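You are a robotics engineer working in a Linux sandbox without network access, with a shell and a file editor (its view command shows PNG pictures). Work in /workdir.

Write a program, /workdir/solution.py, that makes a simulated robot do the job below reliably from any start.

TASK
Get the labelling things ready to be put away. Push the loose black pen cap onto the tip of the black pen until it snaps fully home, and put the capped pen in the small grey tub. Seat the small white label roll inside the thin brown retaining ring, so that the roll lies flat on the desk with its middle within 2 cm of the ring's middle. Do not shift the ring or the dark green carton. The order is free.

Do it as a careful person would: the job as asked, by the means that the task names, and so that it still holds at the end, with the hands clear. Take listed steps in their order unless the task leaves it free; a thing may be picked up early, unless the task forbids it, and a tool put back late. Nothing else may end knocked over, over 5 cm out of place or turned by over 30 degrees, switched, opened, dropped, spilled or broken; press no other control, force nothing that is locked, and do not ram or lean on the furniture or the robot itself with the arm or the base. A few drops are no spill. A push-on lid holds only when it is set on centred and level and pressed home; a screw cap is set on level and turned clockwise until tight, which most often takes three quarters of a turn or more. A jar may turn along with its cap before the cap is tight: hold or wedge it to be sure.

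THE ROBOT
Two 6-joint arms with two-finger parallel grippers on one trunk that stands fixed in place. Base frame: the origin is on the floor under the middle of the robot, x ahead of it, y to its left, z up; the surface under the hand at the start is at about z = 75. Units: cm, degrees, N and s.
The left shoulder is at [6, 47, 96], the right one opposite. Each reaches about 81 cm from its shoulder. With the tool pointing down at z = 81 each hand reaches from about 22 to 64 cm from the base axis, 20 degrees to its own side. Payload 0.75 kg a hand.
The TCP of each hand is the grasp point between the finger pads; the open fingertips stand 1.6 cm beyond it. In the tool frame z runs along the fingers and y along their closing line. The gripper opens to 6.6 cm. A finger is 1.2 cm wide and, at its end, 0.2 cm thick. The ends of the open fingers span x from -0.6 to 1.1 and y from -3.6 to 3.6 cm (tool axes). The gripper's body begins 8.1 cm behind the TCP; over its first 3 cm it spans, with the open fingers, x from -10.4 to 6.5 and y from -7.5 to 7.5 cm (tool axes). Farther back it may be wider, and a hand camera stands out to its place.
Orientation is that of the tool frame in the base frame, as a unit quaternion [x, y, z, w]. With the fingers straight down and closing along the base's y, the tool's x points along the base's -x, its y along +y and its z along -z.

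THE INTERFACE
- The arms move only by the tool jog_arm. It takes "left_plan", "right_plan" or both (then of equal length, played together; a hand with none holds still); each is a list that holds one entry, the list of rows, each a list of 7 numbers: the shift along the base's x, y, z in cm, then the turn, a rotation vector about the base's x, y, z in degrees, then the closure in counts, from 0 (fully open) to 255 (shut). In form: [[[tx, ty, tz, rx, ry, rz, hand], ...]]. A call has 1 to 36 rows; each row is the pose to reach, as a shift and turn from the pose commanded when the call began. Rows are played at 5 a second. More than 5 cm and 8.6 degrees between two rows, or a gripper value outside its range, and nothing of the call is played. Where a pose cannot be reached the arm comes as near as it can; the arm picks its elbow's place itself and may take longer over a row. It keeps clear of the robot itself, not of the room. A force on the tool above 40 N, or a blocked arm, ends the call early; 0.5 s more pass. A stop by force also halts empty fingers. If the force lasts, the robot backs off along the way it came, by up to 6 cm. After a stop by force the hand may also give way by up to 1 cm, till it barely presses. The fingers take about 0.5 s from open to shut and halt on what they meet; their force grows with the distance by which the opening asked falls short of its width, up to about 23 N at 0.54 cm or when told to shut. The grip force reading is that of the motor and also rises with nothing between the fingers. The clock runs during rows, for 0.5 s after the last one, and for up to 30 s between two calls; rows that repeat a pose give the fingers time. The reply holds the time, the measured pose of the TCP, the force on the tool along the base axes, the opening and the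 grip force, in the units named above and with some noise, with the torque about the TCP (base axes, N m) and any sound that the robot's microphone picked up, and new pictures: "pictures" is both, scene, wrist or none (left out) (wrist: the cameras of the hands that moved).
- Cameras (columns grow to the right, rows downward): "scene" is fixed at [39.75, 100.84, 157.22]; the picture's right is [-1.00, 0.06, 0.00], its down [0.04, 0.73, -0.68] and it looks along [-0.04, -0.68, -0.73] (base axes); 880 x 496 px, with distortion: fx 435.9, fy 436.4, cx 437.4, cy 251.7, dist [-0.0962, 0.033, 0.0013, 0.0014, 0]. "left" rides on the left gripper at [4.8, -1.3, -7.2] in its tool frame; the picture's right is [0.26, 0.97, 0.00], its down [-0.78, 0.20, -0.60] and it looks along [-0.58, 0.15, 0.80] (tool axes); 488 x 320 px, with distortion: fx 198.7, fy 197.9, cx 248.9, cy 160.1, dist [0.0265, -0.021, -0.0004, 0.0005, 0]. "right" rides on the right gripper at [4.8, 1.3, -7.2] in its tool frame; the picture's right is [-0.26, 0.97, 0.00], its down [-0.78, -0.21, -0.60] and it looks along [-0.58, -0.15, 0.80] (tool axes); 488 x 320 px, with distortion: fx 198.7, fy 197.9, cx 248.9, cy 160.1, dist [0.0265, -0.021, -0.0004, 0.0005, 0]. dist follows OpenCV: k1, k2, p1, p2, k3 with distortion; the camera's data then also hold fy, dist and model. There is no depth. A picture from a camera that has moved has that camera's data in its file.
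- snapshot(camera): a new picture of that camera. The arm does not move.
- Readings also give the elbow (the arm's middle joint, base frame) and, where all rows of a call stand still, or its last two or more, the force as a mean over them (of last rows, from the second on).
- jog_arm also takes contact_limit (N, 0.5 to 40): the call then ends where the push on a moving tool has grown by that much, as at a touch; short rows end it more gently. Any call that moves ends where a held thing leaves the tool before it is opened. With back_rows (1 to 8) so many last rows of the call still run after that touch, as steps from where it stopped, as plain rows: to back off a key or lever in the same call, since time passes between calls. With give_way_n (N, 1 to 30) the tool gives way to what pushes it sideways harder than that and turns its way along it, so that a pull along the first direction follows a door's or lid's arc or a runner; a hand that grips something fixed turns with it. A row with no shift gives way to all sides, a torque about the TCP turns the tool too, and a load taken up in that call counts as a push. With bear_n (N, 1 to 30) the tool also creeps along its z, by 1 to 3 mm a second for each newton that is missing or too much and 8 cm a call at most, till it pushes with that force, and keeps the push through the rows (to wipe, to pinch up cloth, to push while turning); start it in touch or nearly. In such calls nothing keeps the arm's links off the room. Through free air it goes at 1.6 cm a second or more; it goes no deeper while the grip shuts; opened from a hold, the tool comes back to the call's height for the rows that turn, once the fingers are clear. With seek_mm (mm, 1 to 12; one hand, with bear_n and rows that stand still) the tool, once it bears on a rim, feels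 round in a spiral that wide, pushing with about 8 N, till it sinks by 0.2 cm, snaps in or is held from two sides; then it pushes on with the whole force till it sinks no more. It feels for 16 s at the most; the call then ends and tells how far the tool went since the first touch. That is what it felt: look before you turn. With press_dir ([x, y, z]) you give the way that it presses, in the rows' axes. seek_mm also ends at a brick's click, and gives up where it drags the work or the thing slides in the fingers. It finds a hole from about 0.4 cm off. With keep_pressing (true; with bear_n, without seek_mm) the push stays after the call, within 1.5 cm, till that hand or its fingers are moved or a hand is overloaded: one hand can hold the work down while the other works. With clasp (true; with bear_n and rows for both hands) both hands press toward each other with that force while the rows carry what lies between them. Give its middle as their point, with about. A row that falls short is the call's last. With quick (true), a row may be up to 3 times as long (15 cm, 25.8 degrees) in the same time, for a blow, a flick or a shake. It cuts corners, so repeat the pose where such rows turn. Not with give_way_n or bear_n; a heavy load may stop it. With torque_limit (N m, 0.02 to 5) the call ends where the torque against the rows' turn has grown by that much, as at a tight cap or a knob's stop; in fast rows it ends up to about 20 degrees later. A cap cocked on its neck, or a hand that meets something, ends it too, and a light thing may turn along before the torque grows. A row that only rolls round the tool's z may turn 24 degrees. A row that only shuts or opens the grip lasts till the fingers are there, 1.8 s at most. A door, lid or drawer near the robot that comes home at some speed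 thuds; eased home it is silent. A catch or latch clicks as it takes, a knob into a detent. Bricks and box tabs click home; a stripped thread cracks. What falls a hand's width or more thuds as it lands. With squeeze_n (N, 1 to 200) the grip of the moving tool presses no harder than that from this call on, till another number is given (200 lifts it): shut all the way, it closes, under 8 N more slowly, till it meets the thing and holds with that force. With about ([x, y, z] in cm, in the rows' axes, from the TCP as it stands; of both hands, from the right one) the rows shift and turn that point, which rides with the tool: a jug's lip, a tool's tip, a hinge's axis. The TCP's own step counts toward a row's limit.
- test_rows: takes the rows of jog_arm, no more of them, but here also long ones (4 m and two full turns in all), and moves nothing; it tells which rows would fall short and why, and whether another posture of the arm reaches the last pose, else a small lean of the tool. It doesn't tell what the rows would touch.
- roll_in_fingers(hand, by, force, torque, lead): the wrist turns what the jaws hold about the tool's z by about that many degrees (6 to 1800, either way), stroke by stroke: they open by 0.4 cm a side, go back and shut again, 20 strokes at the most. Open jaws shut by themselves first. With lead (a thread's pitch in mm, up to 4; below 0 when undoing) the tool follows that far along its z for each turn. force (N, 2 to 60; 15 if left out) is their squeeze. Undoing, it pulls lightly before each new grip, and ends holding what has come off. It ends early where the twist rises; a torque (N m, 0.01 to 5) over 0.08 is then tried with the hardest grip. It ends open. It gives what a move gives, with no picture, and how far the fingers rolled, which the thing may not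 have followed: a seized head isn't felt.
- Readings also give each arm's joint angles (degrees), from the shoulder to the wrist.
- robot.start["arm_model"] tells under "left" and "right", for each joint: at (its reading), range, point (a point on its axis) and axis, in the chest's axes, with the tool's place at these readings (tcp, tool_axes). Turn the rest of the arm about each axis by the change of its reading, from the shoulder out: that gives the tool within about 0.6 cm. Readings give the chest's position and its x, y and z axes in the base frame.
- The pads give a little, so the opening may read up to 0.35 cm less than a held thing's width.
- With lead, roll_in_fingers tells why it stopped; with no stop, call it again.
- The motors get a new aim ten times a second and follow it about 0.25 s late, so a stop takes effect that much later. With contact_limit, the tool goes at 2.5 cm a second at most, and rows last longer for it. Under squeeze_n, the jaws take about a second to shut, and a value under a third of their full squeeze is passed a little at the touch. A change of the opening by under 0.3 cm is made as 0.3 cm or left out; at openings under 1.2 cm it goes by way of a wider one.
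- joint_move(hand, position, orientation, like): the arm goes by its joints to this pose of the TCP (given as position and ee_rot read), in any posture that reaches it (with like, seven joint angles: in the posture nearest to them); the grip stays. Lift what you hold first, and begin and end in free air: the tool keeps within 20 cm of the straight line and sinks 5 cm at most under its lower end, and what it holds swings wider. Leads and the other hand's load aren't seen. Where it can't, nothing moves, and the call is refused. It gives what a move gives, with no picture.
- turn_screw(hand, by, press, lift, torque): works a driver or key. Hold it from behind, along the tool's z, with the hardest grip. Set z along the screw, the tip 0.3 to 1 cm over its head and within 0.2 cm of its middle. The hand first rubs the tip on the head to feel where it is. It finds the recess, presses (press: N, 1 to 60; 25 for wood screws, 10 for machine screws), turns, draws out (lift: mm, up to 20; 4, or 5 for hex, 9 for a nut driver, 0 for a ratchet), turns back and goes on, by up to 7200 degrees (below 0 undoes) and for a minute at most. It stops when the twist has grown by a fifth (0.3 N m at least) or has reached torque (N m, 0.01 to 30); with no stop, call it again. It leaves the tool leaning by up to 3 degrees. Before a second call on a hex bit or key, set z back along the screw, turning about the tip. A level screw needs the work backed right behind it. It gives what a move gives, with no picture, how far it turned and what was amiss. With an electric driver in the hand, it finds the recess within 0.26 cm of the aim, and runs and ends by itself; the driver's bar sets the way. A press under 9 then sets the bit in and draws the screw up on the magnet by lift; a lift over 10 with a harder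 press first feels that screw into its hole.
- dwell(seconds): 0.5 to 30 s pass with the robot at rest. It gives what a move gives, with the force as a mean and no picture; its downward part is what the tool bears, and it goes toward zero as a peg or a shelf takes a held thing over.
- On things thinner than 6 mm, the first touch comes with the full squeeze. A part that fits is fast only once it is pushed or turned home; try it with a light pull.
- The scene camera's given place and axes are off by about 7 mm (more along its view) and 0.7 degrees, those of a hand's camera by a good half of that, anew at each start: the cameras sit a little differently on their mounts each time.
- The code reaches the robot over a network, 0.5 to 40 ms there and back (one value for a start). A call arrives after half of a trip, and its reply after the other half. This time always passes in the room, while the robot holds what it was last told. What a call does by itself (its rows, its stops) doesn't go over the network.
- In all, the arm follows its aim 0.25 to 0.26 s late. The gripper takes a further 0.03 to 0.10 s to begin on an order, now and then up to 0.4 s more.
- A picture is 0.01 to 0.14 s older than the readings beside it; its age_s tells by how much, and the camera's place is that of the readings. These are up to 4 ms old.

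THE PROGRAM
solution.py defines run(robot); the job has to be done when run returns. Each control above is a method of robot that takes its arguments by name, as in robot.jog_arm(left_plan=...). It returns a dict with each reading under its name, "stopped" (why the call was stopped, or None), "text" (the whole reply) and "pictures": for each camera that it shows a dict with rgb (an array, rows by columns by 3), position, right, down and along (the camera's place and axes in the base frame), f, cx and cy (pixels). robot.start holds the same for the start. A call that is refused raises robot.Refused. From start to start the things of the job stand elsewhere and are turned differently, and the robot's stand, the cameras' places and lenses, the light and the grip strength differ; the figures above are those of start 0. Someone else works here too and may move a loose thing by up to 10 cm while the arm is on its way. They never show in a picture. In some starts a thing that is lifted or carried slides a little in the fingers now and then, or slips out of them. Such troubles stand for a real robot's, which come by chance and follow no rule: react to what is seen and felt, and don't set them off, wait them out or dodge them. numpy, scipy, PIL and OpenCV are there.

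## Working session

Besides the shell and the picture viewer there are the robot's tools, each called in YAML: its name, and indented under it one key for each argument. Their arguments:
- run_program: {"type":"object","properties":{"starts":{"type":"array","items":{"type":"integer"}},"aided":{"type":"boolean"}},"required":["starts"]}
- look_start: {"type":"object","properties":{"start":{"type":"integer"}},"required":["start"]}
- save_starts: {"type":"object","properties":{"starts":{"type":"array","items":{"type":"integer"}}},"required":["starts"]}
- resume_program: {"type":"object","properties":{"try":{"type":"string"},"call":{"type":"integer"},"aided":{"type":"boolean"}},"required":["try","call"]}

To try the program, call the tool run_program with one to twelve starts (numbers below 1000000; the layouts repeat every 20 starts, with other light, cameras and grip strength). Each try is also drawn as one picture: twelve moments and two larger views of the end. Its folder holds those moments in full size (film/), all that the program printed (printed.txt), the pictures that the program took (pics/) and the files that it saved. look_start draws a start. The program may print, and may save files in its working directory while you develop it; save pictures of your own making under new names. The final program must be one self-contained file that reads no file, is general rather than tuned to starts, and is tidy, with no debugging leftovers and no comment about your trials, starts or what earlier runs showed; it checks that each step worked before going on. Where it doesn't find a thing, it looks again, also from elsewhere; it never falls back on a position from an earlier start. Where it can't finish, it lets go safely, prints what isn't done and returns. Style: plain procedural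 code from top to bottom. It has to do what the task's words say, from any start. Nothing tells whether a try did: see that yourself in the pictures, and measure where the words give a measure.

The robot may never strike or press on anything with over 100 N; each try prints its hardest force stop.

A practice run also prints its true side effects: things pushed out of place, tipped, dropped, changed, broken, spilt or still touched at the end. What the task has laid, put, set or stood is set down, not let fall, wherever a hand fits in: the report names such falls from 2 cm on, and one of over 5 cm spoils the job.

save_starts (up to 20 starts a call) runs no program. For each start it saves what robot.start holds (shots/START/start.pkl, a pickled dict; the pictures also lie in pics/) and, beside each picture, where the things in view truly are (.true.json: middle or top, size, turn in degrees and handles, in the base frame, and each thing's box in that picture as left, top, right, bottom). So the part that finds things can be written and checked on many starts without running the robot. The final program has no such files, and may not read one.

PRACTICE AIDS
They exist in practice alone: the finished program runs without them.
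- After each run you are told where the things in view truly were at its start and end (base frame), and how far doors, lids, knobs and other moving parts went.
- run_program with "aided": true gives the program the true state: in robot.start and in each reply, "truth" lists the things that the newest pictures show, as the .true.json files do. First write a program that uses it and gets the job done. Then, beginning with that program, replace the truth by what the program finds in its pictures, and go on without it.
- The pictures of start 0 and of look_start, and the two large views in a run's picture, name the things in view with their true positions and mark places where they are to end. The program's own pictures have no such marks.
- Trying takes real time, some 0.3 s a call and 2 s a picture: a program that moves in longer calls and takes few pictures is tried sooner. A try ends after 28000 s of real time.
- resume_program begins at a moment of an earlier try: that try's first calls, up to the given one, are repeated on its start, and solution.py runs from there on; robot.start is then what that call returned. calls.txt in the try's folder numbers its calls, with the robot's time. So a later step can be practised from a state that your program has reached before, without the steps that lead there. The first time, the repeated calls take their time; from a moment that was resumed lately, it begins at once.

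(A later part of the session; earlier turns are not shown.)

```bash
cd /workdir; cat src/c_shapes.py src/d_find.py
```

```text
# -------------------------------------------------------------------- shapes
# Each gives the edges that an eye sees, as points and tangents in the thing's own frame.

# Radius along x, which points to the pen's tip and to the cap's mouth.
PEN_PROFILE = np.array([[-6.4, 0.48], [1.6, 0.48], [5.05, 0.46], [5.25, 0.3], [5.7, 0.19]])
PEN_RINGS = [(-6.4, 0.48, -1), (-5.4, 0.48, 0), (1.6, 0.48, 0), (5.7, 0.19, 0)]
NOSE_PROFILE = np.array([[1.0, 0.46], [5.1, 0.45], [5.15, 0.33], [5.65, 0.22], [5.7, 0.17], [6.4, 0.04]])
NOSE_RINGS = [(5.1, 0.45, 0), (5.65, 0.22, 0), (1.6, 0.47, 0)]
TIP, SHOULDER, MOUTH, BORE = 6.4, 5.1, 1.8, 0.35
CAP_PROFILE = np.array([[-1.8, 0.33], [-1.0, 0.49], [1.8, 0.5]])
CAPPED_END = SHOULDER + 2 * MOUTH
CAPPED_PROFILE = np.array([[-6.4, 0.48], [7.9, 0.48], [CAPPED_END, 0.33]])
CAP_RINGS = [(-1.8, 0.33, -1), (1.8, 0.5, 1)]
CLIP_PROFILE = np.array([[-1.15, 0.11], [2.35, 0.11]])
CLIP_AT = np.array([0.0, 0.68, 0.0])
CARTON = np.array([16.5, 10.0, 10.3])
TUB = np.array([12.8, 9.8, 6.0])
ROLL_RADIUS, CORE_RADIUS, ROLL_HEIGHT = 4.0, 1.25, 3.6
RING_RADIUS = 4.75
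AXIS = np.array([1.0, 0.0, 0.0])


def joined(parts):
    return tuple(np.vstack(column) for column in zip(*parts))


def circle(radius, count):
    angles = np.linspace(0, 2 * np.pi, count, endpoint=False)
    outward = np.c_[np.cos(angles), np.sin(angles), np.zeros(count)]
    return outward * radius, np.cross(UP, outward)


def lathe_edges(profile, rings, eye):
    """The outline of a turned part; its tangents run the same way round it."""
    along = np.arange(profile[0, 0] + 0.1, profile[-1, 0], 0.2)
    radius = np.interp(along, *profile.T)
    slope = np.gradient(radius, along)[:, None]
    across = unit(np.cross(AXIS, eye))
    parts = [(np.outer(along, AXIS) + side * np.outer(radius, across), -side * AXIS - slope * across)
             for side in (-1, 1)]
    for at, radius, end in rings:
        points, tangents = (np.roll(part, 1, axis=1) for part in circle(radius, int(72 * radius)))
        half = -1 if end * (eye[0] - at) > 0 else 1
        shown = half * points @ unit(eye * [0, 1, 1]) > 0.3 * radius
        parts.append((points[shown] + at * AXIS, tangents[shown] * half * (end or 1)))
    return joined(parts)


def pen_edges(eye):
    return lathe_edges(PEN_PROFILE, PEN_RINGS, eye)


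def capped_edges(eye):
    return lathe_edges(CAPPED_PROFILE, PEN_RINGS[:3], eye)


def front_edges(eye):
    """The front half of the pen from close by."""
    return lathe_edges(NOSE_PROFILE, NOSE_RINGS, eye)


def nose_edges(eye):
    """The pen's nose alone; its metal point counts twice."""
    points, tangents = front_edges(eye)
    return joined([(points[points[:, 0] > least], tangents[points[:, 0] > least]) for least in (4.6, 5.6)])


def shell_edges(eye):
    """The cap without its clip."""
    return lathe_edges(CAP_PROFILE, CAP_RINGS, eye)


def mouth_edges(eye):
    points, tangents = (np.roll(part, 1, axis=1) for part in circle(BORE, 24))
    return points + MOUTH * AXIS, tangents


def cap_edges(eye):
    """The common outline of the cap's body and its clip."""
    body, body_tangents = shell_edges(eye)
    clip, clip_tangents = lathe_edges(CLIP_PROFILE, [], eye - CLIP_AT)
    clip += CLIP_AT

    def outside(points, tangents, profile):
        sight = unit(eye - points)
        points = points + 0.15 * np.cross(sight, tangents)
        nearest = points - sight * ((points * sight)[:, 1:].sum(1) / (sight[:, 1:] ** 2).sum(1))[:, None]
        return np.linalg.norm(nearest[:, 1:], axis=1) > np.interp(nearest[:, 0], *profile.T, -1, -1) + 0.02

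    of_body = outside(body - CLIP_AT, body_tangents, CLIP_PROFILE)
    of_clip = outside(clip, clip_tangents, CAP_PROFILE)
    return joined([(body[of_body], body_tangents[of_body]), (clip[of_clip], clip_tangents[of_clip])])


def carton_edges(eye):
    """The outline of the box, and the edges of its top; the origin is the top's middle."""
    parts, middle = [], -UP * CARTON / 2
    for length, first, second in ((0, 1, 2), (1, 0, 2), (2, 0, 1)):
        for signs in itertools.product((-1, 1), repeat=2):
            corner = np.zeros(3)
            corner[[first, second]] = signs * CARTON[[first, second]] / 2
            facing = (eye - middle - corner)[[first, second]] * signs > 0
            if facing.sum() == 1:
                steps = np.arange(0.6, CARTON[length] - 0.4, 0.6) - CARTON[length] / 2
                tangents = np.tile(np.eye(3)[length], (len(steps), 1))
                parts.append((middle + corner + tangents * steps[:, None], tangents))
    return joined(parts)


def tub_edges(eye):
    """The rim, with its rounded corners; the origin is the rim's middle."""
    corners, tangents = circle(1.3, 16)
    half = TUB[:2] / 2 - 1.3
    corners[:, :2] += np.sign(np.round(corners[:, :2], 6)) * half
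    parts = [(corners, tangents)]
    for length, side in itertools.product((0, 1), (-1, 1)):
        steps = np.linspace(-half[length], half[length], int(4 * half[length]))
        tangents = np.tile(np.eye(3)[length], (len(steps), 1))
        parts.append((tangents * steps[:, None] + np.eye(3)[1 - length] * side * TUB / 2, tangents))
    return joined(parts)


def roll_edges(eye):
    """The top's outer and inner edge, and the near side of the foot; the origin is the top's middle."""
    rim, tangents = circle(ROLL_RADIUS, 48)
    near = (rim * (eye - rim)).sum(1) > ROLL_RADIUS * 2
    return joined([(rim, tangents), circle(CORE_RADIUS, 20), (rim[near] - UP * ROLL_HEIGHT, tangents[near])])


def ring_edges(eye):
    return circle(RING_RADIUS, 72)


# ------------------------------------------------------------------- fitting

def edge_scores(view, pixels, normals, offsets, edges):
    """How much of an edge lies at each offset across a contour.

    The ring is a thin dark line, and the cap is told from what is round it by its blackness.
    """
    wide = np.r_[offsets[0] - [2.0, 1.5, 1.0, 0.5], offsets, offsets[-1] + [0.5, 1.0, 1.5, 2.0]]
    across = pixels[:, None] + normals[:, None] * wide[:, None]
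    along = (normals[:, ::-1] * [1, -1])[:, None]
    image = view["black" if edges is cap_edges else "soft"]
    profile = np.mean([sample(image, across + step * along) for step in (-1.5, 0, 1.5)], axis=0)
    free = sample(view["free"], across[:, 4:-4]) > 0
    if edges is cap_edges:
        return np.maximum(profile[:, 1:-7] - profile[:, 7:-1], 0) * free * 1.4
    if edges is mouth_edges:
        light = np.log(profile.mean(2) + 4)
        return np.clip(light[:, 1:-7] - light[:, 7:-1], 0, 1.2) * free * 0.8
    if edges is ring_edges:
        change = np.maximum((np.minimum(profile[:, 8:], profile[:, :-8]) - profile[:, 4:-4]).mean(2), 0) * 3
    else:
        change = np.linalg.norm(profile[:, 5:-3] - profile[:, 3:-5], axis=2)
    change /= np.sqrt(profile.mean((1, 2)) + 30)[:, None]
    return change / (change + 0.8) * free


def contour(view, edges, place, axes):
    """A thing's edges in a view: pixels, normals, and how each moves along its normal with the pose."""
    points, tangents = edges((view["eye"] - place) @ axes)
    points, tangents = points @ axes.T, tangents @ axes.T
    pixels = project(view, place + points)
    shown = sample(view["free"], pixels) > 0
    points, tangents, pixels = points[shown], tangents[shown], pixels[shown]
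    normals = unit(project(view, place + points + 0.01 * tangents) - pixels)[:, ::-1] * [1, -1]
    slopes = np.stack([((project(view, place + points + 0.01 * axis) - pixels) * normals).sum(1) * 100
                       for axis in np.eye(3)], 1)
    return pixels, normals, np.c_[slopes @ axes, np.radians(np.cross(points, slopes)) @ axes]


def fit_edges(views, edges, place, axes, spread, search=True):
    """Fit a shape to the edges in some views, from a pose that is known to within spread.

    The spread is three shifts and three turns in the thing's own axes. Gives the pose, the
    mean strength of the edges found, and how many points of them the views show.
    """
    spread = np.array(spread, float) + 1e-4
    state, chance = np.zeros(6 + 2 * len(views)), np.random.default_rng(0)
    prior = np.diag(np.r_[spread, np.full(2 * len(views), 0.7 if len(views) > 1 else 0.01)] ** -2)
    for span in ([16] if search else []) + [3, 2, 1.5, 1.5, 1.5]:
        offsets, rows, scores = np.arange(-span - 0.5, span + 0.6, 0.5), [], []
        for k, view in enumerate(views):
            pixels, normals, slopes = contour(view, edges, place + axes @ state[:3], axes @ turn(state[3:6]))
            scores.append(edge_scores(view, pixels + state[6 + 2 * k:8 + 2 * k], normals, offsets, edges))
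            rows.append(np.c_[slopes, np.kron(np.eye(len(views))[k], normals)])
        rows, scores = np.vstack(rows), np.vstack(scores)
        if len(rows) < 12:
            return place, axes, 0.0, 0
        if span > 3:
            scores = cv2.GaussianBlur(scores, (7, 1), 1.5)
            for scale in (1.0, 0.5, 0.25):
                tries = state[:6] + chance.normal(size=(1500, 6)) * spread * scale
                tries[0] = state[:6]
                at = np.clip(np.round((tries @ rows[:, :6].T - offsets[0]) * 2), 0, len(offsets) - 1).astype(int)
                worth = scores[np.arange(len(scores)), at].mean(1) - 0.004 * ((tries / spread) ** 2).sum(1)
                state[:6] = tries[worth.argmax()]
            continue
        found, strength = peak(scores * np.exp(-0.15 * (offsets / span) ** 2), offsets)
        change = np.zeros(len(state))
        for _ in range(4):
            weights = 2 * strength ** 2 / (1 + ((found - rows @ change) / (0.3 * span)) ** 2)
            change = np.linalg.solve((rows.T * weights) @ rows + prior, (rows.T * weights) @ found - prior @ state)
        state += change
    support = np.mean(strength * (np.abs(found - rows @ change) < 0.9))
    return place + axes @ state[:3], axes @ turn(state[3:6]), support, len(rows)

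# ------------------------------------------------------------------- finding

DESK = 75.0
CELL = 0.2
GRID = np.stack(np.meshgrid(np.arange(24.0, 72.0, CELL), np.arange(-54.0, 54.0, CELL), indexing="ij"), -1)
# For each thing: its edges, its origin's height over what it lies on, the headings to try,
# and the least match and edge strength that count as found.
SHAPES = {"carton": (carton_edges, CARTON[2], range(0, 180, 3), 0.25, 0.55),
          "tub": (tub_edges, TUB[2], range(0, 180, 4), 0.3, 0.5),
          "roll": (roll_edges, ROLL_HEIGHT, [0], 0.35, 0.55),
          "ring": (ring_edges, 0.1, [0], 0.2, 0.4),
          "pen": (pen_edges, 0.5, range(0, 360, 3), 0.17, 0.56),
          "cap": (cap_edges, 0.5, range(0, 360, 8), 0.22, 0.62)}
# Strips (from x, to x, at y) in pairs: the pen is lighter at the first, the cap blacker.
CONTRASTS = {"pen": [((-5.1, -4.0, 0), (-6.2, -5.7, 0)), ((-5.1, -4.0, 0), (2.0, 3.2, 0)),
                     ((0.3, 1.2, 0), (2.0, 3.2, 0)), ((0.3, 1.2, 0), (3.5, 4.8, 0))],
             "cap": [((-0.5, 1.4, 0), (-0.5, 1.5, 1.2)), ((-1.4, 0.0, 0), (-0.5, 1.5, -0.9)),
                     ((0.6, 1.4, 0), (2.4, 3.0, 0)), ((-1.4, 0.0, 0), (-3.0, -2.4, 0))]}
THINGS = {}
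LOST = set()


def edge_map(views, height, name):
    """The edges that views agree on in a level plane, as vectors at twice their angle."""
    grid = np.dstack([GRID, np.full(GRID.shape[:2], height)])
    total, weights = np.zeros(GRID.shape, np.float32), np.full(GRID.shape[:2], 0.3, np.float32)
    for view in views:
        pixels = project(view, grid).astype(np.float32)
        sight = view["eye"] - grid
        distance = np.linalg.norm(sight, axis=2)
        weight = cv2.erode(cv2.remap(view["free"], pixels, None, cv2.INTER_NEAREST), np.ones((5, 5), np.uint8))
        weight = weight * np.clip(30 * sight[..., 2] / distance ** 2, 0, 1) ** 2
        image = np.dstack([view["black"] * 2] * 3) if name == "cap" else np.sqrt(view["soft"] + 30)
        fine = cv2.remap(image, cv2.resize(pixels, None, fx=2, fy=2), None, cv2.INTER_LINEAR)
        image = cv2.resize(fine, None, fx=0.5, fy=0.5, interpolation=cv2.INTER_AREA)
        by_x, by_y = cv2.Sobel(image, -1, 0, 1), cv2.Sobel(image, -1, 1, 0)
        doubled = np.dstack([(by_x ** 2 - by_y ** 2).sum(2), 2 * (by_x * by_y).sum(2)])
        total += doubled * (weight / ((by_x ** 2 + by_y ** 2).sum(2) + 4.0))[..., None]
        weights += weight
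    return cv2.GaussianBlur(total / weights[..., None], (0, 0), 1.0)


def contrast(views, name, places, headings):
    """How well the colours fit a thing at each of some places, from 0 to 1."""
    if name not in CONTRASTS:
        return np.ones(len(places))
    pairs, angles = np.array(CONTRASTS[name]), np.radians(headings)[:, None, None, None]
    x, y = np.linspace(pairs[..., 0], pairs[..., 1], 4, axis=-1), pairs[..., 2:]
    points = places[:, None, None, None] + np.stack([x * np.cos(angles) - y * np.sin(angles),
                                                     x * np.sin(angles) + y * np.cos(angles), 0 * x * angles], -1)
    total, weights = 0.0, 1e-3
    for view in views:
        pixels = project(view, points)
        sight = view["eye"] - places
        weight = (sample(view["free"], pixels) > 0).all((2, 3)) * (30 * sight[:, 2:] / (sight ** 2).sum(1)[:, None]) ** 2
        image = view["black"] * 1.4 if name == "cap" else np.log(view["soft"].mean(2) + 12) * 2.4
        values = sample(image, pixels).mean(3)
        grey = sample(view["grey"], pixels).mean(3).min(2) if name == "pen" else 1
        total, weights = total + weight * grey * np.clip(values[..., 0] - values[..., 1], -1, 1.5), weights + weight
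    return np.clip(total / weights, 0, 1).min(1)


def candidates(views, name, height, allowed):
    """The few places and headings where a thing best matches the views at a height."""
    if not allowed.any():
        return []
    edges, _, headings = SHAPES[name][:3]
    field, scores = edge_map(views, height, name), []
    points, tangents = edges(UP * 1000)
    half = int(np.linalg.norm(points, axis=1).max() / CELL) + 2
    for heading in headings:
        cells = np.round(points @ turn(UP * heading).T / CELL).astype(int) + half
        angles = 2 * np.radians(heading_of(tangents.T) + heading + 90)
        kernel = np.zeros((2 * half + 1, 2 * half + 1, 2), np.float32)
        np.add.at(kernel, (cells[:, 0], cells[:, 1]), np.c_[np.cos(angles), np.sin(angles)] / len(points))
        scores.append(sum(cv2.filter2D(field[..., i], -1, kernel[..., i]) for i in (0, 1)) * allowed)
    scores = np.array(scores)
    which, row, column = np.unravel_index(np.argpartition(-scores.ravel(), 8000)[:8000], scores.shape)
    places, headings = np.c_[GRID[row, column], np.full(len(row), height)], np.array(headings)[which]
    scores = scores[which, row, column] * contrast(views, name, places, headings)
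    found = []
    while len(found) < 3 and scores.max() > 0.08:
        best = scores.argmax()
        found.append((places[best], headings[best], scores[best]))
        scores[(np.linalg.norm(places - places[best], axis=1) < 1.5) & (np.cos(np.radians(headings - headings[best])) > 0.5)] = 0
    return found


def rests(name):
    """The levels that a thing may lie on, each with the cells of the grid where it may."""
    free = (GRID[..., 0] > 28) & (GRID[..., 0] < 68)
    if name == "carton":
        return [(DESK, free)]
    place, axes = THINGS["carton"]
    on_carton = (np.abs((GRID - place[:2]) @ axes[:2, :2]) < CARTON[:2] / 2).all(2)
    if name == "cap" and "pen" in THINGS:
        pen, pen_axes = THINGS["pen"]
        free &= (np.abs((GRID - pen[:2]) @ pen_axes[:2, :2]) > [6.0, 0.9]).any(2)
    levels = [(place[2] - CARTON[2], free & ~on_carton)]
    return levels + [(place[2], free & on_carton)] * (name in CONTRASTS)


def find(views, name, within=None, share=1.0):
    """Find a thing in some views, within some way of where it last was, and note its pose.

    The views need show only a share of it. Tells whether it was found.
    """
    edges, rise, _, least_score, least_support = SHAPES[name]
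    height_spread = 0.12 if name in CONTRASTS else 0.3
    near = np.linalg.norm(GRID - THINGS[name][0][:2], axis=2) < within if within else True
    fits = []
    for level, allowed in rests(name):
        for place, heading, score in candidates(views, name, level + rise, allowed & near):
            for roll in (-22, -158) if name == "cap" else (0,):
                if score > least_score * share:
                    fit = fit_edges(views, edges, place, turn(UP * heading) @ turn(AXIS * roll),
                                    [0.25, 0.25, height_spread, 0.5, 0.5, 3])
                    fits.append((fit[2] * score ** 0.3, fit))
    fits = [(worth, fit) for worth, fit in fits if fit[2] > least_support]
    if fits:
        THINGS[name] = max(fits, key=lambda item: item[0])[1][:2]
        LOST.discard(name)
    return bool(fits)


def shows(view, name):
    """Whether a view shows a thing where it is noted, unless that place is hidden from it."""
    place, axes = THINGS[name]
    _, _, support, count = fit_edges([view], SHAPES[name][0], place, axes, [0.1, 0.1, 0.1, 0.5, 0.5, 1], False)
    colours = contrast([view], name, place[None], [heading_of(axes[:, 0])])[0]
    return count < 20 or (support > 0.8 * SHAPES[name][4] and colours > 0.3)
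```

```bash
cd /workdir; cat src/e_plan.py src/f_look.py
```

```text
# ------------------------------------------------------------------ planning

def box_points(low, high):
    grid = np.array(list(itertools.product(*(np.linspace(a, b, 2 + int((b - a) / 1.2)) for a, b in zip(low, high)))))
    return grid[((grid == low) | (grid == high)).any(1)]


BODY = np.vstack([box_points([-10.4, -7.5, -12.0], [6.5, 7.5, -8.1]), box_points([-4, -4, -24], [4, 4, -12]),
                  box_points([3, -3, -8], [7.5, 3, -6])])
PAD_END = np.array([[-0.4, 0.0, 1.6], [0.85, 0.0, 1.6]])
FINGER = np.vstack([np.linspace(a, b, 2 + int(np.linalg.norm(b - a) / 0.5))
                    for a, b in itertools.combinations(np.vstack([FINGER_HULL, PAD_END]), 2)])
# Half the length and the radius of the room that each rod takes where it lies.
RODS = {"pen": (7.0, 0.5), "cap": (2.3, 0.7)}
# Points of what a hand carries.
BULK = {"pen": np.outer(np.linspace(-TIP, CAPPED_END, 15), AXIS), "cap": np.outer([-2.3, 0, 2.3], AXIS),
        "roll": np.vstack([circle(ROLL_RADIUS, 24)[0] - UP * depth for depth in (0, ROLL_HEIGHT)])}


def beyond(excess):
    """The distance from a solid, given how far a point lies past each of its bounds."""
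    return np.linalg.norm(np.maximum(excess, 0), axis=1) + np.minimum(excess.max(1), 0)


def distances(points, ignore=None):
    """How far each point is from the desk and the things on it."""
    result = points[:, 2] - desk_level()
    for name in set(THINGS) - {"ring", ignore}:
        local = (points - THINGS[name][0]) @ THINGS[name][1]
        if name == "carton":
            excess = np.c_[np.abs(local[:, :2]) - CARTON[:2] / 2, local[:, 2]]
        elif name == "tub":
            excess = np.c_[np.abs(beyond(np.abs(local[:, :2]) - TUB[:2] / 2) + 0.3) - 0.3, local[:, 2]]
        elif name == "roll":
            excess = np.c_[np.linalg.norm(local[:, :2], axis=1) - ROLL_RADIUS, local[:, 2]]
        else:
            excess = np.c_[np.abs(local[:, 0]), np.linalg.norm(local[:, 1:], axis=1)] - RODS[name]
        result = np.minimum(result, beyond(excess))
    return result


def desk_level():
    return THINGS["carton"][0][2] - CARTON[2] if "carton" in THINGS else DESK


def fingers_at(place, axes, gap):
    return np.vstack([finger_points(place, axes, gap, FINGER, side) for side in (-1, 1)])


def hand_at(place, axes, gap):
    return np.vstack([place + BODY @ axes.T, fingers_at(place, axes, gap)])


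def holds(hand, name):
    return bool(ARMS[hand]["held"]) and ARMS[hand]["held"][0] == name


def held_pose(hand, place=None, axes=None):
    """Where the thing in a hand is, or will be with the tool at a pose."""
    if place is None:
        place, axes = pose(hand)
    _, seat, seat_axes = ARMS[hand]["held"]
    return place + axes @ seat, axes @ seat_axes


def hold(hand, name, place, axes):
    """Note that a hand holds a thing which is now at a pose."""
    tcp, tool = pose(hand)
    ARMS[hand]["held"] = name, (place - tcp) @ tool, tool.T @ axes
    THINGS.pop(name, None)


def let_go(hand):
    """Note that a hand no longer holds its thing, and give the thing's name."""
    name = ARMS[hand]["held"][0]
    THINGS[name] = held_pose(hand)
    ARMS[hand]["held"] = None
    return name


def lose(hand):
    """Note that a hand's thing has fallen and must be sought under it."""
    name = let_go(hand)
    THINGS[name] = np.r_[THINGS[name][0][:2], DESK], np.eye(3)
    LOST.add(name)
    return name


def tool_for(hand, place, axes):
    """The tool's pose that brings the thing in a hand to a pose."""
    _, seat, seat_axes = ARMS[hand]["held"]
    tool = axes @ seat_axes.T
    return place - tool @ seat, tool


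def clearance(hand, place, axes):
    """How far a hand at a pose, with what it holds, is from everything on the desk."""
    points = [hand_at(place, axes, ARMS[hand]["gap"])]
    if ARMS[hand]["held"]:
        seat, seat_axes = held_pose(hand, place, axes)
        points.append(seat + BULK[ARMS[hand]["held"][0]] @ seat_axes.T)
    return distances(np.vstack(points)).min()


def handiest(hand, poses, gap, ignore=None):
    """Of some poses, each with a cost, the best that a hand can take with room to spare, or None."""
    best, least = None, np.inf
    for place, axes, cost in poses:
        joints = posture(hand, place, axes) if cost < least else None
        if joints is not None:
            room = distances(hand_at(place, axes, gap), ignore).min()
            cost += (max(1.5 - room, 0) * 4 + max(35 - joints[4], 0) / 15 + max(abs(joints[5]) - 140, 0) / 15
                     + np.abs(joints[[3, 5]]).sum() / 400)
            if room > 0.4 and cost < least:
                best, least = (place, axes), cost
    return best


def raised(hand, place, axes, height=0.0):
    """A pose lifted to a height, and drawn towards the shoulder as far as the reach demands."""
    place = np.r_[place[:2], max(place[2], height)]
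    inward = unit((ARMS[hand]["points"][1] - place + WRIST_LENGTH * axes[:, 2]) * [1, 1, 0])
    for _ in range(30):
        place = place + inward * 0.5 * (stretch(hand, place, axes) > EASY_REACH)
    return place, axes


def cleared(hand, place, axes):
    """A pose lifted as far as it takes to be clear of the things."""
    for rise in range(16):
        stop = raised(hand, place + UP * rise, axes)
        if clearance(hand, *stop) > 0.7:
            break
    return stop


def way_is_clear(hand, start, end, room):
    first, last = solve(hand, *start, ARMS[hand]["read"] + ARMS[hand]["offset"]), posture(hand, *end, 2)
    return last is not None and all(clearance(hand, *chain(hand, joints)[:2]) > room
                                    for joints in np.linspace(first, last, 16))


def travel(robot, hand, place, axes):
    """Go to a pose by a way that leads over the things on the desk."""
    near = np.linalg.norm(place - pose(hand)[0]) < 9 and np.linalg.norm(turn_of(axes @ pose(hand)[1].T)) < 10
    for height in np.arange(DESK, DESK + 36, 3.0):
        start, end = raised(hand, *pose(hand), height), raised(hand, place, axes, height)
        if way_is_clear(hand, start, end, 0.6 if near else 2.0):
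            break
    else:
        raise Trouble(f"the {hand} hand has no way to {np.round(place)}")
    if np.linalg.norm(start[0] - pose(hand)[0]) > 0.3:
        glide(robot, {hand: start}, 10)
    swing(robot, {hand: end})
    if np.linalg.norm(end[0] - place) > 0.3:
        glide(robot, {hand: (place, axes)}, 10)


def mirrored(hand, place, heading, tilt, roll, over):
    """A pose given for the left hand, for either hand."""
    side = SIDE[hand]
    return np.array(place) * [1.0, side, 1.0], lean(heading * side, tilt, roll * side, over)


def other(hand):
    return HANDS[hand == "left"]


def park(robot, hand):
    """Take a hand out of the other's way."""
    place, axes = mirrored(hand, (42, 30, 100), -90, 45, 0, True)
    if np.linalg.norm(place - pose(hand)[0]) > 2:
        travel(robot, hand, place, axes)


# ------------------------------------------------------------------- looking

SURVEY = [((36, 28, 108), 0, 0, 0, False), ((46, 33, 102), -45, 5, 10, False), ((32, 20, 101), -5, 25, 25, False),
          ((42, 16, 103), 35, 8, -10, False), ((43, 31, 103), -90, 40, 0, True), ((46, 24, 98), -90, 55, 55, True),
          ((46, 16, 99), -90, 45, 0, True), ((49, 15, 101), 0, 40, -15, True)]
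# In the tool frame: the hand camera's rough place, and its line of sight through the part that the fingers leave free.
CAMERA_SEAT = np.array([4.8, 0.0, -7.2])
SIGHT = np.array([-0.34, 0.0, 0.94])


def tour(robot, hands, shift=(0, 0, 0)):
    """Views of the whole desk."""
    views = []
    for place, *how in SURVEY:
        swing(robot, {hand: raised(hand, *mirrored(hand, np.add(place, shift), *how)) for hand in hands})
        views += [look(robot, hand) for hand in hands]
    return views


def survey(robot):
    """Calibrate the arms and their cameras, and find the things; look from elsewhere while any is missing."""
    views = []
    for shift in (0, 0, 0), (-3, 3, -2), (2, 5, 2):
        views += tour(robot, HANDS, shift)
        for hand in HANDS:
            ARMS[hand]["fingers"] = mount_from_fingers([view for view in views if view["hand"] == hand])
        spots = calibrate(views)
        note(spots)
        if all(sum(n > 15 for n, view in zip(spots, views) if view["hand"] == hand) > 4 for hand in HANDS):
            if find(views, "carton") and all([find(views, name) for name in SHAPES if name != "carton"]):
                break
    for name in THINGS: note(name, THINGS[name][0], heading_of(THINGS[name][1][:, 0]))
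    if "carton" not in THINGS:
        raise Trouble("the desk cannot be made out")


def look_round(robot, hand):
    """A view in which a roll that the hand carries is left out."""
    view = look(robot, hand)
    if holds(hand, "roll"):
        place, axes, support, _ = fit_edges([view], roll_edges, *held_pose(hand), [0.2, 0.2, 0.2, 2, 2, 0])
        note("roll in hand", place - held_pose(hand)[0], turn_of(axes @ held_pose(hand)[1].T), support)
        if support > 0.5:
            hold(hand, "roll", place, axes)
        hide_roll(view, *held_pose(hand))
    return view


def hide_roll(view, place, axes):
    blot(view, view["free"], place + BULK["roll"] @ axes.T, 3)


def outlooks(hand, name, tcp, tool):
    """Two poses above a given one, a little apart, from which the hand's camera sees most of a thing."""
    arm, edges, (place, axes) = ARMS[hand], SHAPES[name][0], THINGS[name]
    ranked, across = [], unit(tool[:, 1] * [1, 1, 0])
    for offset in itertools.product((-9, -6, -3, 3, 6, 9), (-7, -3.5, 0, 3.5, 7), (0, 5)):
        shift = np.array(offset) @ [across, np.cross(UP, across), UP]
        stop = cleared(hand, tcp + UP * 3.5 - tool[:, 2] * 1.5 + shift, tool)
        joints = posture(hand, *stop, 4)
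        if joints is not None:
            view = place_camera(dict(arm["view"], read=joints - arm["offset"], gap=arm["gap"]))
            if holds(hand, "roll"):
                hide_roll(view, *held_pose(hand, *stop))
            share = len(contour(view, edges, place, axes)[0]) / len(edges((view["eye"] - place) @ axes)[0])
            ranked.append((0.02 * np.linalg.norm(offset) - share, stop))
    stops = [stop for _, stop in sorted(ranked, key=lambda item: item[0])]
    return stops[:1] + [stop for stop in stops if np.linalg.norm(stop[0] - stops[0][0]) > 4.5][:1]


def views_over(robot, hand, spot, offsets):
    """Views down on places round a spot; the offsets count away from the hand's shoulder and across that way."""
    heading, views = heading_of(spot - ARMS[hand]["points"][1]), []
    for offset in offsets:
        place = spot + turn(UP * heading) @ np.r_[offset, 0]
        for tilt in (40, 25, 10, 0):
            tool = lean(heading, tilt, 0, True)
            sight = tool @ SIGHT
            eye = place + sight * (desk_level() + 27 - place[2]) / sight[2]
            stop = raised(hand, eye - tool @ CAMERA_SEAT, tool)
            if posture(hand, *stop) is not None and clearance(hand, *stop) > 2:
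                travel(robot, hand, *stop)
                views.append(look_round(robot, hand))
                break
    return views


def search(robot, hand, name):
    """Look for a thing that is not where it was: near that place, then farther off, then with the other hand."""
    spot, views = THINGS[name][0], []
    near, far = [(-5, -5), (-5, 5), (5, 0)], [(-12, -12), (10, -12), (10, 12), (-12, 12)]
    for looker, offsets, within in (hand, near, 13), (hand, far, 24), (other(hand), near + far, 50):
        park(robot, other(looker))
        views += views_over(robot, looker, spot, offsets)
        if find(views, name, within):
            break
    park(robot, other(hand))
    if name in LOST:
        raise Trouble(f"the {name} cannot be found")
    note("search", name, THINGS[name][0], heading_of(THINGS[name][1][:, 0]))


def refit_carton(views):
    place, axes, support, count = fit_edges(views, carton_edges, *THINGS["carton"], [0.4, 0.4, 0.4, 0.5, 0.5, 1])
    if support > 0.5 and count > 60:
        THINGS["carton"] = place, axes
```

```bash
cd /workdir; cat src/g_grasp.py
```

```text
# ------------------------------------------------------------------ grasping

# For each thing: the fingers' opening round it, and the least and largest gap of a good hold.
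GRIPS = {"pen": (2.2, 0.6, 1.2), "cap": (2.2, 0.6, 1.5), "roll": (4.4, 2.3, 3.6)}
OWNER = {"pen": "left", "cap": "right"}
# The place along each rod where it is held.
GRIP_AT = {"pen": 0.7, "cap": 0.0}
# How high over its goal a hand stops for its last look at each thing.
HOVER = {"pen": 2.5, "cap": 2.5, "roll": 2.5, "ring": 3.0, "tub": 7.5}
ROLLS = (0, -5, 5, -10, 10, -15, 15, -20, 20)


def rod_grasp(hand, name, leans):
    """The first of some tool leans with which a hand can take a rod, as a pose of the tool, or None."""
    place, axes = THINGS[name]
    heading = heading_of(axes[:, 0])
    for margin, (about, tilt, roll, over) in itertools.product((0.05, -0.1), leans):
        tool = lean(heading + about, tilt, roll, over)
        up = turn(flat(heading + about) * roll) @ UP
        end = PAD_END @ tool.T
        level = place + GRIP_AT[name] * flat(heading) - (end.mean(0) if tilt < 5 else end[(end @ up).argmin()])
        if posture(hand, level, tool, 5) is None or distances(level + BODY @ tool.T, name).min() < 0.7:
            continue
        stroke = np.vstack([fingers_at(level, tool, gap) for gap in np.linspace(1, GRIPS[name][0], 5)])
        for depth in (0.4, 0.32, 0.24, 0.16):
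            if distances(stroke - depth * up, name).min() > (margin if roll else min(margin, 0)):
                note("grasp", about, tilt, roll, over, depth)
                return level - depth * up, tool
    return None


def join_grasp(hand, name):
    """A grasp that leaves the working end of a rod free and in the camera's sight."""
    return rod_grasp(hand, name, [(0, tilt, roll, True) for roll in ROLLS for tilt in (45, 40, 35)])


def any_grasp(hand, name):
    """A grasp on a rod, as upright as its place allows."""
    return rod_grasp(hand, name, [(about, tilt, roll, over) for roll in ROLLS for tilt in (0, 15, 30)
                                  for about in (0, 180) for over in (True, False)])


def roll_grasp(hand, name):
    """A grasp on the roll's wall, with one finger in its core."""
    place, poses = THINGS[name][0], []
    away = heading_of(place - ARMS[hand]["points"][1])
    for tilt, about, over, side in itertools.product((0, 12, 24), range(-90, 91, 15), (False, True), (-1, 1)):
        tool = lean(away + about, tilt, 0, over)
        tcp = place - UP * 0.7 - tool @ [0.3, side * 2.5, 1.0]
        poses.append((tcp, tool, tilt / 12 + max(stretch(hand, tcp, tool) + 2 - EASY_REACH, 0)))
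    return handiest(hand, poses, GRIPS[name][0], name)


def approach(robot, hand, name, plan):
    """Bring a hand over a thing and see it closely there. Gives the pose that the plan has for it, or None."""
    if name not in THINGS:
        raise Trouble(f"the {name} was not found")
    for _ in range(4):
        if name in LOST:
            search(robot, hand, name)
        goal = plan(hand, name)
        if goal is None:
            return None
        views, hover = [], cleared(hand, goal[0] + UP * HOVER[name], goal[1])
        for stop in outlooks(hand, name, *hover)[::-1] + [hover]:
            travel(robot, hand, *stop)
            views.append(look_round(robot, hand))
        refit_carton(views)
        if find(views, name, 2.0, 0.6) and shows(views[-1], name):
            note("seen", name, THINGS[name][0], heading_of(THINGS[name][1][:, 0]))
            goal = plan(hand, name)
            if goal is not None:
                travel(robot, hand, *cleared(hand, goal[0] + UP * HOVER[name], goal[1]))
            return goal
        LOST.add(name)
    raise Trouble(f"the {name} is not where it seemed to be")


def lower(robot, hand, place, axes, height=0.5):
    """Come down to a pose close over a surface, straight from a height, without bearing on the surface."""
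    glide(robot, {hand: (place + UP * (height + 0.7), axes)})
    settle(robot, {hand: (place + UP * height, axes)}, 0.12, 4)
    for _ in range(3):
        glide(robot, {hand: (place, axes)}, 2)
        note("down", pose(hand)[0] - place)
        if pose(hand)[0][2] - place[2] < 0.08:
            break


def rise(robot, hand, height):
    place, axes = pose(hand)
    glide(robot, {hand: raised(hand, place + UP * height, axes)}, 5)


def take(robot, hand, name, plan):
    """Pick a thing up. Tells whether the plan had a grasp for it."""
    opening, least, largest = GRIPS[name]
    park(robot, other(hand))
    set_gap(robot, hand, FULL_GAP)
    grasp = approach(robot, hand, name, plan)
    if grasp is None:
        return False
    set_gap(robot, hand, opening)
    lower(robot, hand, *grasp, 1.8 if name == "roll" else 0.5)
    note("shows", name, shows(look(robot, hand), name))
    set_gap(robot, hand, 0)
    note("gap", name, ARMS[hand]["gap"])
    if not least < ARMS[hand]["gap"] < largest:
        set_gap(robot, hand, opening)
        rise(robot, hand, 5)
        raise Trouble(f"the fingers missed the {name}")
    hold(hand, name, *THINGS[name])
    if name in RODS:
        centre_in_fingers(hand)
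    rise(robot, hand, 5)
    return True


def centre_in_fingers(hand):
    """The shut fingers have laid a rod in the plane between them."""
    name, seat, axes = ARMS[hand]["held"]
    along = unit(axes[:, 0] * [1, 0, 1])
    across = np.array([0.0, -1.0, 0.0]) * np.sign(along[0])
    ARMS[hand]["held"] = ARMS[hand]["taken"] = name, seat * [1, 0, 1], np.c_[along, across, np.cross(along, across)]


def release(robot, hand, height=5.0):
    """Open the fingers round a thing and lift the hand off it."""
    set_gap(robot, hand, GRIPS[let_go(hand)][0])
    rise(robot, hand, height)
    set_gap(robot, hand, FULL_GAP)


def free_places(name):
    """Poses in which a thing can lie clear of the others: a rod on the carton, the roll on the desk."""
    top, axes = THINGS["carton"]
    if name == "roll":
        ring = THINGS["ring"][0] if "ring" in THINGS else top
        for x, y, heading in itertools.product((44, 50, 38), (-20, -28, -36, 20, 28), range(0, 360, 45)):
            place = np.array([x, y, desk_level() + ROLL_HEIGHT])
            if distances(place + BULK[name][:24], name).min() > 2 and np.linalg.norm((place - ring)[:2]) > 11:
                yield place, turn(UP * heading)
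        return
    side = SIDE[OWNER[name]]
    for heading, x, y in itertools.product((90, 45, 0) if name == "cap" else (0, -15), (0, -3, 3), (2, 0, -2)):
        place, rod_axes = top + [x, side * y, 0.55], turn(UP * heading)
        points = place + np.outer(np.linspace(-1, 1, 9) * RODS[name][0], rod_axes[:, 0])
        if (np.abs((points - top) @ axes)[:, :2] < CARTON[:2] / 2 - 0.5).all() \
                and distances(points + UP * 1.5, name).min() > 1.9:
            yield place, rod_axes


def set_down(robot, hand):
    """Lay what a hand holds in a free place."""
    name = ARMS[hand]["held"][0]
    park(robot, other(hand))
    for place, axes in free_places(name):
        tcp, tool = tool_for(hand, place, axes)
        points = hand_at(tcp, tool, GRIPS[name][0])
        if posture(hand, tcp, tool) is not None and distances(points + UP * 0.3).min() > 0:
            travel(robot, hand, *cleared(hand, tcp + UP * 3, tool))
            lower(robot, hand, tcp + UP * max(-distances(points).min(), 0), tool)
            release(robot, hand)
            return
    raise Trouble(f"there is no place to lay the {name}")


def fetch(robot, name, plan):
    """Take a rod in its own hand; if it lies awkwardly for that, move it onto the carton first."""
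    owner = OWNER[name]
    for _ in range(3):
        if take(robot, owner, name, plan):
            return
        helpers = [hand for hand in (owner, other(owner)) if any_grasp(hand, name)]
        if not helpers:
            break
        if ARMS[helpers[0]]["held"]:
            set_down(robot, helpers[0])
        if take(robot, helpers[0], name, any_grasp):
            set_down(robot, helpers[0])
    raise Trouble(f"the {name} lies where it cannot be gripped")
```

```bash
cd /workdir; cat src/h_join.py src/i_jobs.py
```

```text
# ------------------------------------------------------------------- joining

JOIN_AT = np.array([44.0, 3.0, 94.0])
# The hands roll apart about the rods' line, so that their cameras see it from two sides.
JOIN_ROLLS = {"left": (-52, -44, -36), "right": (-28, -22, -16, -10)}
# For each rod: the edges and the play that the camera of its own hand measures, then those for the other hand.
GAUGES = {"pen": (nose_edges, [0.3, 0.03, 0.02, 0, 0.1, 1.0], front_edges, [0.3, 0.3, 0.3, 0, 2, 2]),
          "cap": (shell_edges, [0.3, 0.08, 0.02, 0, 0.1, 1.0], mouth_edges, [0.3, 0.3, 0.3, 0, 0.1, 0.1])}


def join_pose(hand, gap):
    """The tool's pose that holds a rod level and points it at the other rod across a gap."""
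    name, seat, seat_axes = ARMS[hand]["held"]
    end = seat + seat_axes[:, 0] * (TIP if name == "pen" else MOUTH)
    tilt = np.degrees(np.arctan2(seat_axes[2, 0], seat_axes[0, 0]))
    for roll in JOIN_ROLLS[hand]:
        tool = lean(-90 * SIDE[hand], tilt, roll, True)
        places = [JOIN_AT + [0, SIDE[hand] * apart / 2, 0] - tool @ end for apart in (gap, -2, 10)]
        if all(posture(hand, place, tool) is not None for place in places):
            return places[0], tool
    raise Trouble(f"the {name} cannot be held up for joining")


def gauge(views, hand):
    """Measure a rod in its hand with both cameras. Tells whether both saw it.

    Each view gives a plane that holds the rod's axis, so errors of the cameras' places shift both rods alike.
    """
    name, (place, axes) = ARMS[hand]["held"][0], held_pose(hand)
    own_edges, own_spread, edges, spread = GAUGES[name]
    (tcp, tool), (_, seat, seat_axes) = pose(hand), ARMS[hand]["taken"]
    fits = {hand: fit_edges([views[hand]], own_edges, tcp + tool @ seat, tool @ seat_axes, own_spread),
            other(hand): fit_edges([views[other(hand)]], edges, place, axes, spread)}
    end = SHOULDER if name == "pen" else MOUTH
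    sights = {by: fit[0] + end * fit[1][:, 0] - views[by]["eye"] for by, fit in fits.items()}
    normals = {by: unit(np.cross(sights[by], fit[1][:, 0])) for by, fit in fits.items()}
    axis = unit(np.cross(*normals.values()))
    axis *= np.sign(axis @ axes[:, 0])
    reach = (views["left"]["eye"] - views["right"]["eye"]) @ normals["left"] / (sights["right"] @ normals["left"])
    place = views["right"]["eye"] + reach * sights["right"] - end * axis
    note("gauge", name, *[x for fit in fits.values() for x in fit[2:]], "moved", (place - held_pose(hand)[0]) @ axes, np.degrees(axis @ axes)[1:])
    if min(fit[2] for fit in fits.values()) < 0.3:
        return False
    hold(hand, name, place, turn(np.degrees(np.cross(axes[:, 0], axis))) @ axes)
    return True


def gauge_rods(robot, hands):
    views = {hand: look(robot, hand) for hand in HANDS}
    return all([gauge(views, hand) for hand in hands])


def misfit():
    """How far along the pen the cap's mouth is, and the shift that puts the pen's axis through its middle."""
    (pen, pen_axes), (cap, cap_axes) = held_pose("left"), held_pose("right")
    mouth = cap + MOUTH * cap_axes[:, 0] - pen
    return mouth @ pen_axes[:, 0], mouth - pen_axes[:, 0] * (mouth @ pen_axes[:, 0])


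def pen_at(depth):
    """The left tool's pose that has the pen on the cap's axis, with the mouth at a place along the pen."""
    pen_axes, (cap, cap_axes) = held_pose("left")[1], held_pose("right")
    axes = turn(np.degrees(np.cross(pen_axes[:, 0], -cap_axes[:, 0]))) @ pen_axes
    return tool_for("left", cap + (depth + MOUTH) * cap_axes[:, 0], axes)


def thread(robot):
    """Steer the pen's nose into the cap in small steps; where it catches on the rim, feel round for the way.

    Tells whether it went in.
    """
    axes, aimed, stalls = held_pose("left")[1], misfit()[0], 0
    while stalls < 14 and misfit()[0] > SHOULDER + 0.32:
        depth, aside = misfit()
        note("thread", depth, aside, aimed, stalls)
        step = 0.15
        if depth - aimed > 0.42:
            stalls, step = stalls + 1, 0.0
            aside = aside + axes @ turn(AXIS * 60 * stalls) @ UP * min(0.1 * stalls, 0.4)
        nudge(robot, {"left": axes[:, 0] * step + aside * 0.7})
        aimed -= step
    depth, aside = misfit()
    return depth < SHOULDER + 0.8 and np.linalg.norm(aside) < 0.5


def snapped():
    """Whether the cap was heard to snap on, and not to pop off since."""
    sounds = " ".join(HEARD)
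    return sounds.rfind("snap") > sounds.rfind("pop")


def press(robot):
    """Push pen and cap together with a growing force till they snap, or slide in the fingers."""
    axis, first = held_pose("left")[1][:, 0], misfit()[0]
    starts = {hand: pose(hand)[0] for hand in HANDS}
    for force in np.arange(1.5, 12.1, 1.5):
        if snapped() or misfit()[0] < SHOULDER - 0.6:
            break
        ahead = axis * ((first - misfit()[0]) / 2 + 0.08)
        shifts = {hand: 0.6 * (starts[hand] + SIDE[hand] * ahead - pose(hand)[0]) for hand in HANDS}
        nudge(robot, shifts, axis * force)
        note("press", force, *misfit())
    nudge(robot, {hand: np.zeros(3) for hand in HANDS})


def join(robot):
    """Push the cap in the right hand onto the pen in the left. Tells whether it snapped home."""
    for hand in reversed(HANDS):
        travel(robot, hand, *join_pose(hand, 10))
    settle(robot, {hand: join_pose(hand, 3) for hand in HANDS}, 0.25)
    gauge_rods(robot, ["left"])
    settle(robot, {hand: join_pose(hand, 1) for hand in HANDS}, 0.15)
    for _ in range(4):
        relax(robot, "right")
        for depth in (TIP + 0.7, TIP + 0.4):
            seen = gauge_rods(robot, HANDS)
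            settle(robot, {"left": pen_at(depth)}, 0.1, 3)
        if not seen:
            break
        if thread(robot):
            press(robot)
        if snapped():
            return True
        look(robot, "right")
        for hand in HANDS:
            relax(robot, hand)
        glide(robot, {"left": pen_at(TIP + 1.0)}, 2)
        note("back", *misfit())
    glide(robot, {hand: join_pose(hand, 10) for hand in HANDS})
    return False


def leave_cap(robot):
    """Take the right hand off the cap, which the pen now carries."""
    for hand in HANDS:
        relax(robot, hand)
    ARMS["right"]["held"] = None
    set_gap(robot, "right", GRIPS["cap"][0])
    place, axes = pose("right")
    glide(robot, {"right": (place - axes[:, 2] * 3, axes)}, 4)
    glide(robot, {"right": (place - axes[:, 2] * 3 - [0, 6, 0], axes)})


# ---------------------------------------------------------------------- jobs

# The capped pen is longer than the tub's floor, so it leans from corner to corner.
PEN_SLOPE = 24.0
TUB_CORNER = np.array([5.5, 4.05, -5.25])
# How far the roll's middle may be from the ring's before the roll touches the ring.
ROLL_PLAY = 0.55


def cap_pen(robot):
    if snapped():
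        return
    for _ in range(4):
        for name, hand in OWNER.items():
            if not ARMS[hand]["held"]:
                fetch(robot, name, join_grasp)
        if all(ARMS[hand]["held"] for hand in HANDS):
            break
    if not join(robot):
        empty_hands(robot)
        raise Trouble("the cap does not snap on")


def pen_in_tub(hand, name):
    """The tool's pose that holds the pen in the tub with its cap in a corner."""
    place, axes = THINGS[name]
    poses = []
    for x, y, roll in itertools.product((-1, 1), (-1, 1), (0, -15, 15, -30, 30)):
        corner = axes @ (TUB_CORNER * [x, y, 1])
        pen_axes = turn(UP * heading_of(corner)) @ turn([0, PEN_SLOPE, 0]) @ turn(AXIS * roll)
        poses.append((*tool_for(hand, place + corner - pen_axes[:, 0] * CAPPED_END, pen_axes), abs(roll) / 15))
    return handiest(hand, poses, GRIPS["pen"][0])


def pen_is_in_tub(views):
    """Whether some views show the pen between two corners of the tub, or flat on its floor."""
    place, axes = THINGS["tub"]
    for x, y in itertools.product((-1, 1), (-1, 1)):
        corner = axes @ (TUB_CORNER * [x, y, 1])
        pen_axes = turn(UP * heading_of(corner)) @ turn([0, PEN_SLOPE - 7, 0])
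        pen, pen_axes, support, count = fit_edges(views, capped_edges, place + corner - pen_axes[:, 0] * CAPPED_END,
                                                  pen_axes, [0.4, 0.3, 0.4, 0, 3, 3])
        note("in tub", pen, support, count)
        if support > 0.5 and count > 80:
            THINGS["pen"] = pen, pen_axes
            LOST.discard("pen")
            return True
    return False


def stow_pen(robot):
    cap_pen(robot)
    if ARMS["right"]["held"]:
        leave_cap(robot)
    park(robot, "right")
    if not ARMS["left"]["held"]:
        set_gap(robot, "left", FULL_GAP)
        if pen_is_in_tub(views_over(robot, "left", THINGS["tub"][0], [(0, -4), (0, 4)])):
            return
        fetch(robot, "pen", any_grasp)
    goal = approach(robot, "left", "tub", pen_in_tub)
    if goal is None:
        raise Trouble("the tub is out of reach")
    place, axes = goal
    short = place - 1.5 * held_pose("left", place, axes)[1][:, 0]
    glide(robot, {"left": (short + UP * 6, axes)})
    settle(robot, {"left": (short, axes)}, 0.2, 5)
    settle(robot, {"left": goal}, 0.15, 2)
    note("tub", pose("left")[0] - place)
    release(robot, "left", 8)
    LOST.add("pen")
    if not pen_is_in_tub([look(robot, "left")]):
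        raise Trouble("the pen is not seen in the tub")


def roll_in_ring(hand, name):
    """The tool's pose that has the roll flat on the desk in the ring's middle."""
    place = np.r_[THINGS[name][0][:2], desk_level() + ROLL_HEIGHT]
    heading = heading_of(held_pose(hand)[1][:, 0])
    poses = [(*tool_for(hand, place, turn(UP * (heading + about))), abs(about) / 90) for about in range(-180, 180, 15)]
    return handiest(hand, poses, GRIPS["roll"][0])


def roll_is_in_ring(view):
    """Whether a view shows the roll flat, and clear of the ring all round."""
    roll, axes, support, _ = fit_edges([view], roll_edges, *THINGS["roll"], [0.4, 0.4, 0.2, 2, 2, 0])
    hide_roll(view, roll, axes)
    ring, _, ring_support, _ = fit_edges([view], ring_edges, *THINGS["ring"], [0.2, 0.2, 0.05, 0, 0, 0])
    note("seated", roll, axes[2, :2], support, ring, ring_support)
    THINGS["roll"] = roll, np.eye(3)
    return (support > 0.5 and ring_support > 0.3 and axes[2, 2] > np.cos(np.radians(4))
            and np.linalg.norm((roll - ring)[:2]) < ROLL_PLAY)


def seat_roll(robot):
    hand = next((hand for hand in HANDS if ARMS[hand]["held"]), None)
    hand = hand or next((hand for hand in reversed(HANDS) if take(robot, hand, "roll", roll_grasp)), None)
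    if hand is None:
        raise Trouble("the roll is out of reach")
    goal = approach(robot, hand, "ring", roll_in_ring)
    if goal is None:
        set_down(robot, hand)
        raise Trouble("the ring is out of reach")
    lower(robot, hand, *goal, 0.7)
    release(robot, hand)
    if not roll_is_in_ring(look(robot, hand)):
        raise Trouble("the roll is not flat inside the ring")


def empty_hands(robot):
    for hand in HANDS:
        if ARMS[hand]["held"]:
            set_down(robot, hand)


def clear_hands(robot):
    for hand in HANDS:
        park(robot, hand)


def attempt(robot, step):
    """Try a step, and again from wherever a trouble has left things. Tells whether it was done."""
    for _ in range(5):
        try:
            step(robot)
            return True
        except (Trouble, robot.Refused) as trouble:
            note("TROUBLE", step.__name__, trouble)
            print(f"{step.__name__}: {trouble}")
    return False


def run(robot):
    set_up(robot)
    capped = stowed = seated = False
    if attempt(robot, survey):
        capped = attempt(robot, cap_pen)
        stowed = capped and attempt(robot, stow_pen)
        seated = attempt(robot, empty_hands) and attempt(robot, seat_roll)
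        attempt(robot, empty_hands)
        attempt(robot, clear_hands)
    for done, job in (capped, "cap the pen"), (stowed, "put the pen in the tub"), (seated, "seat the roll in the ring"):
        print(("done: " if done else "NOT DONE: ") + job)
```

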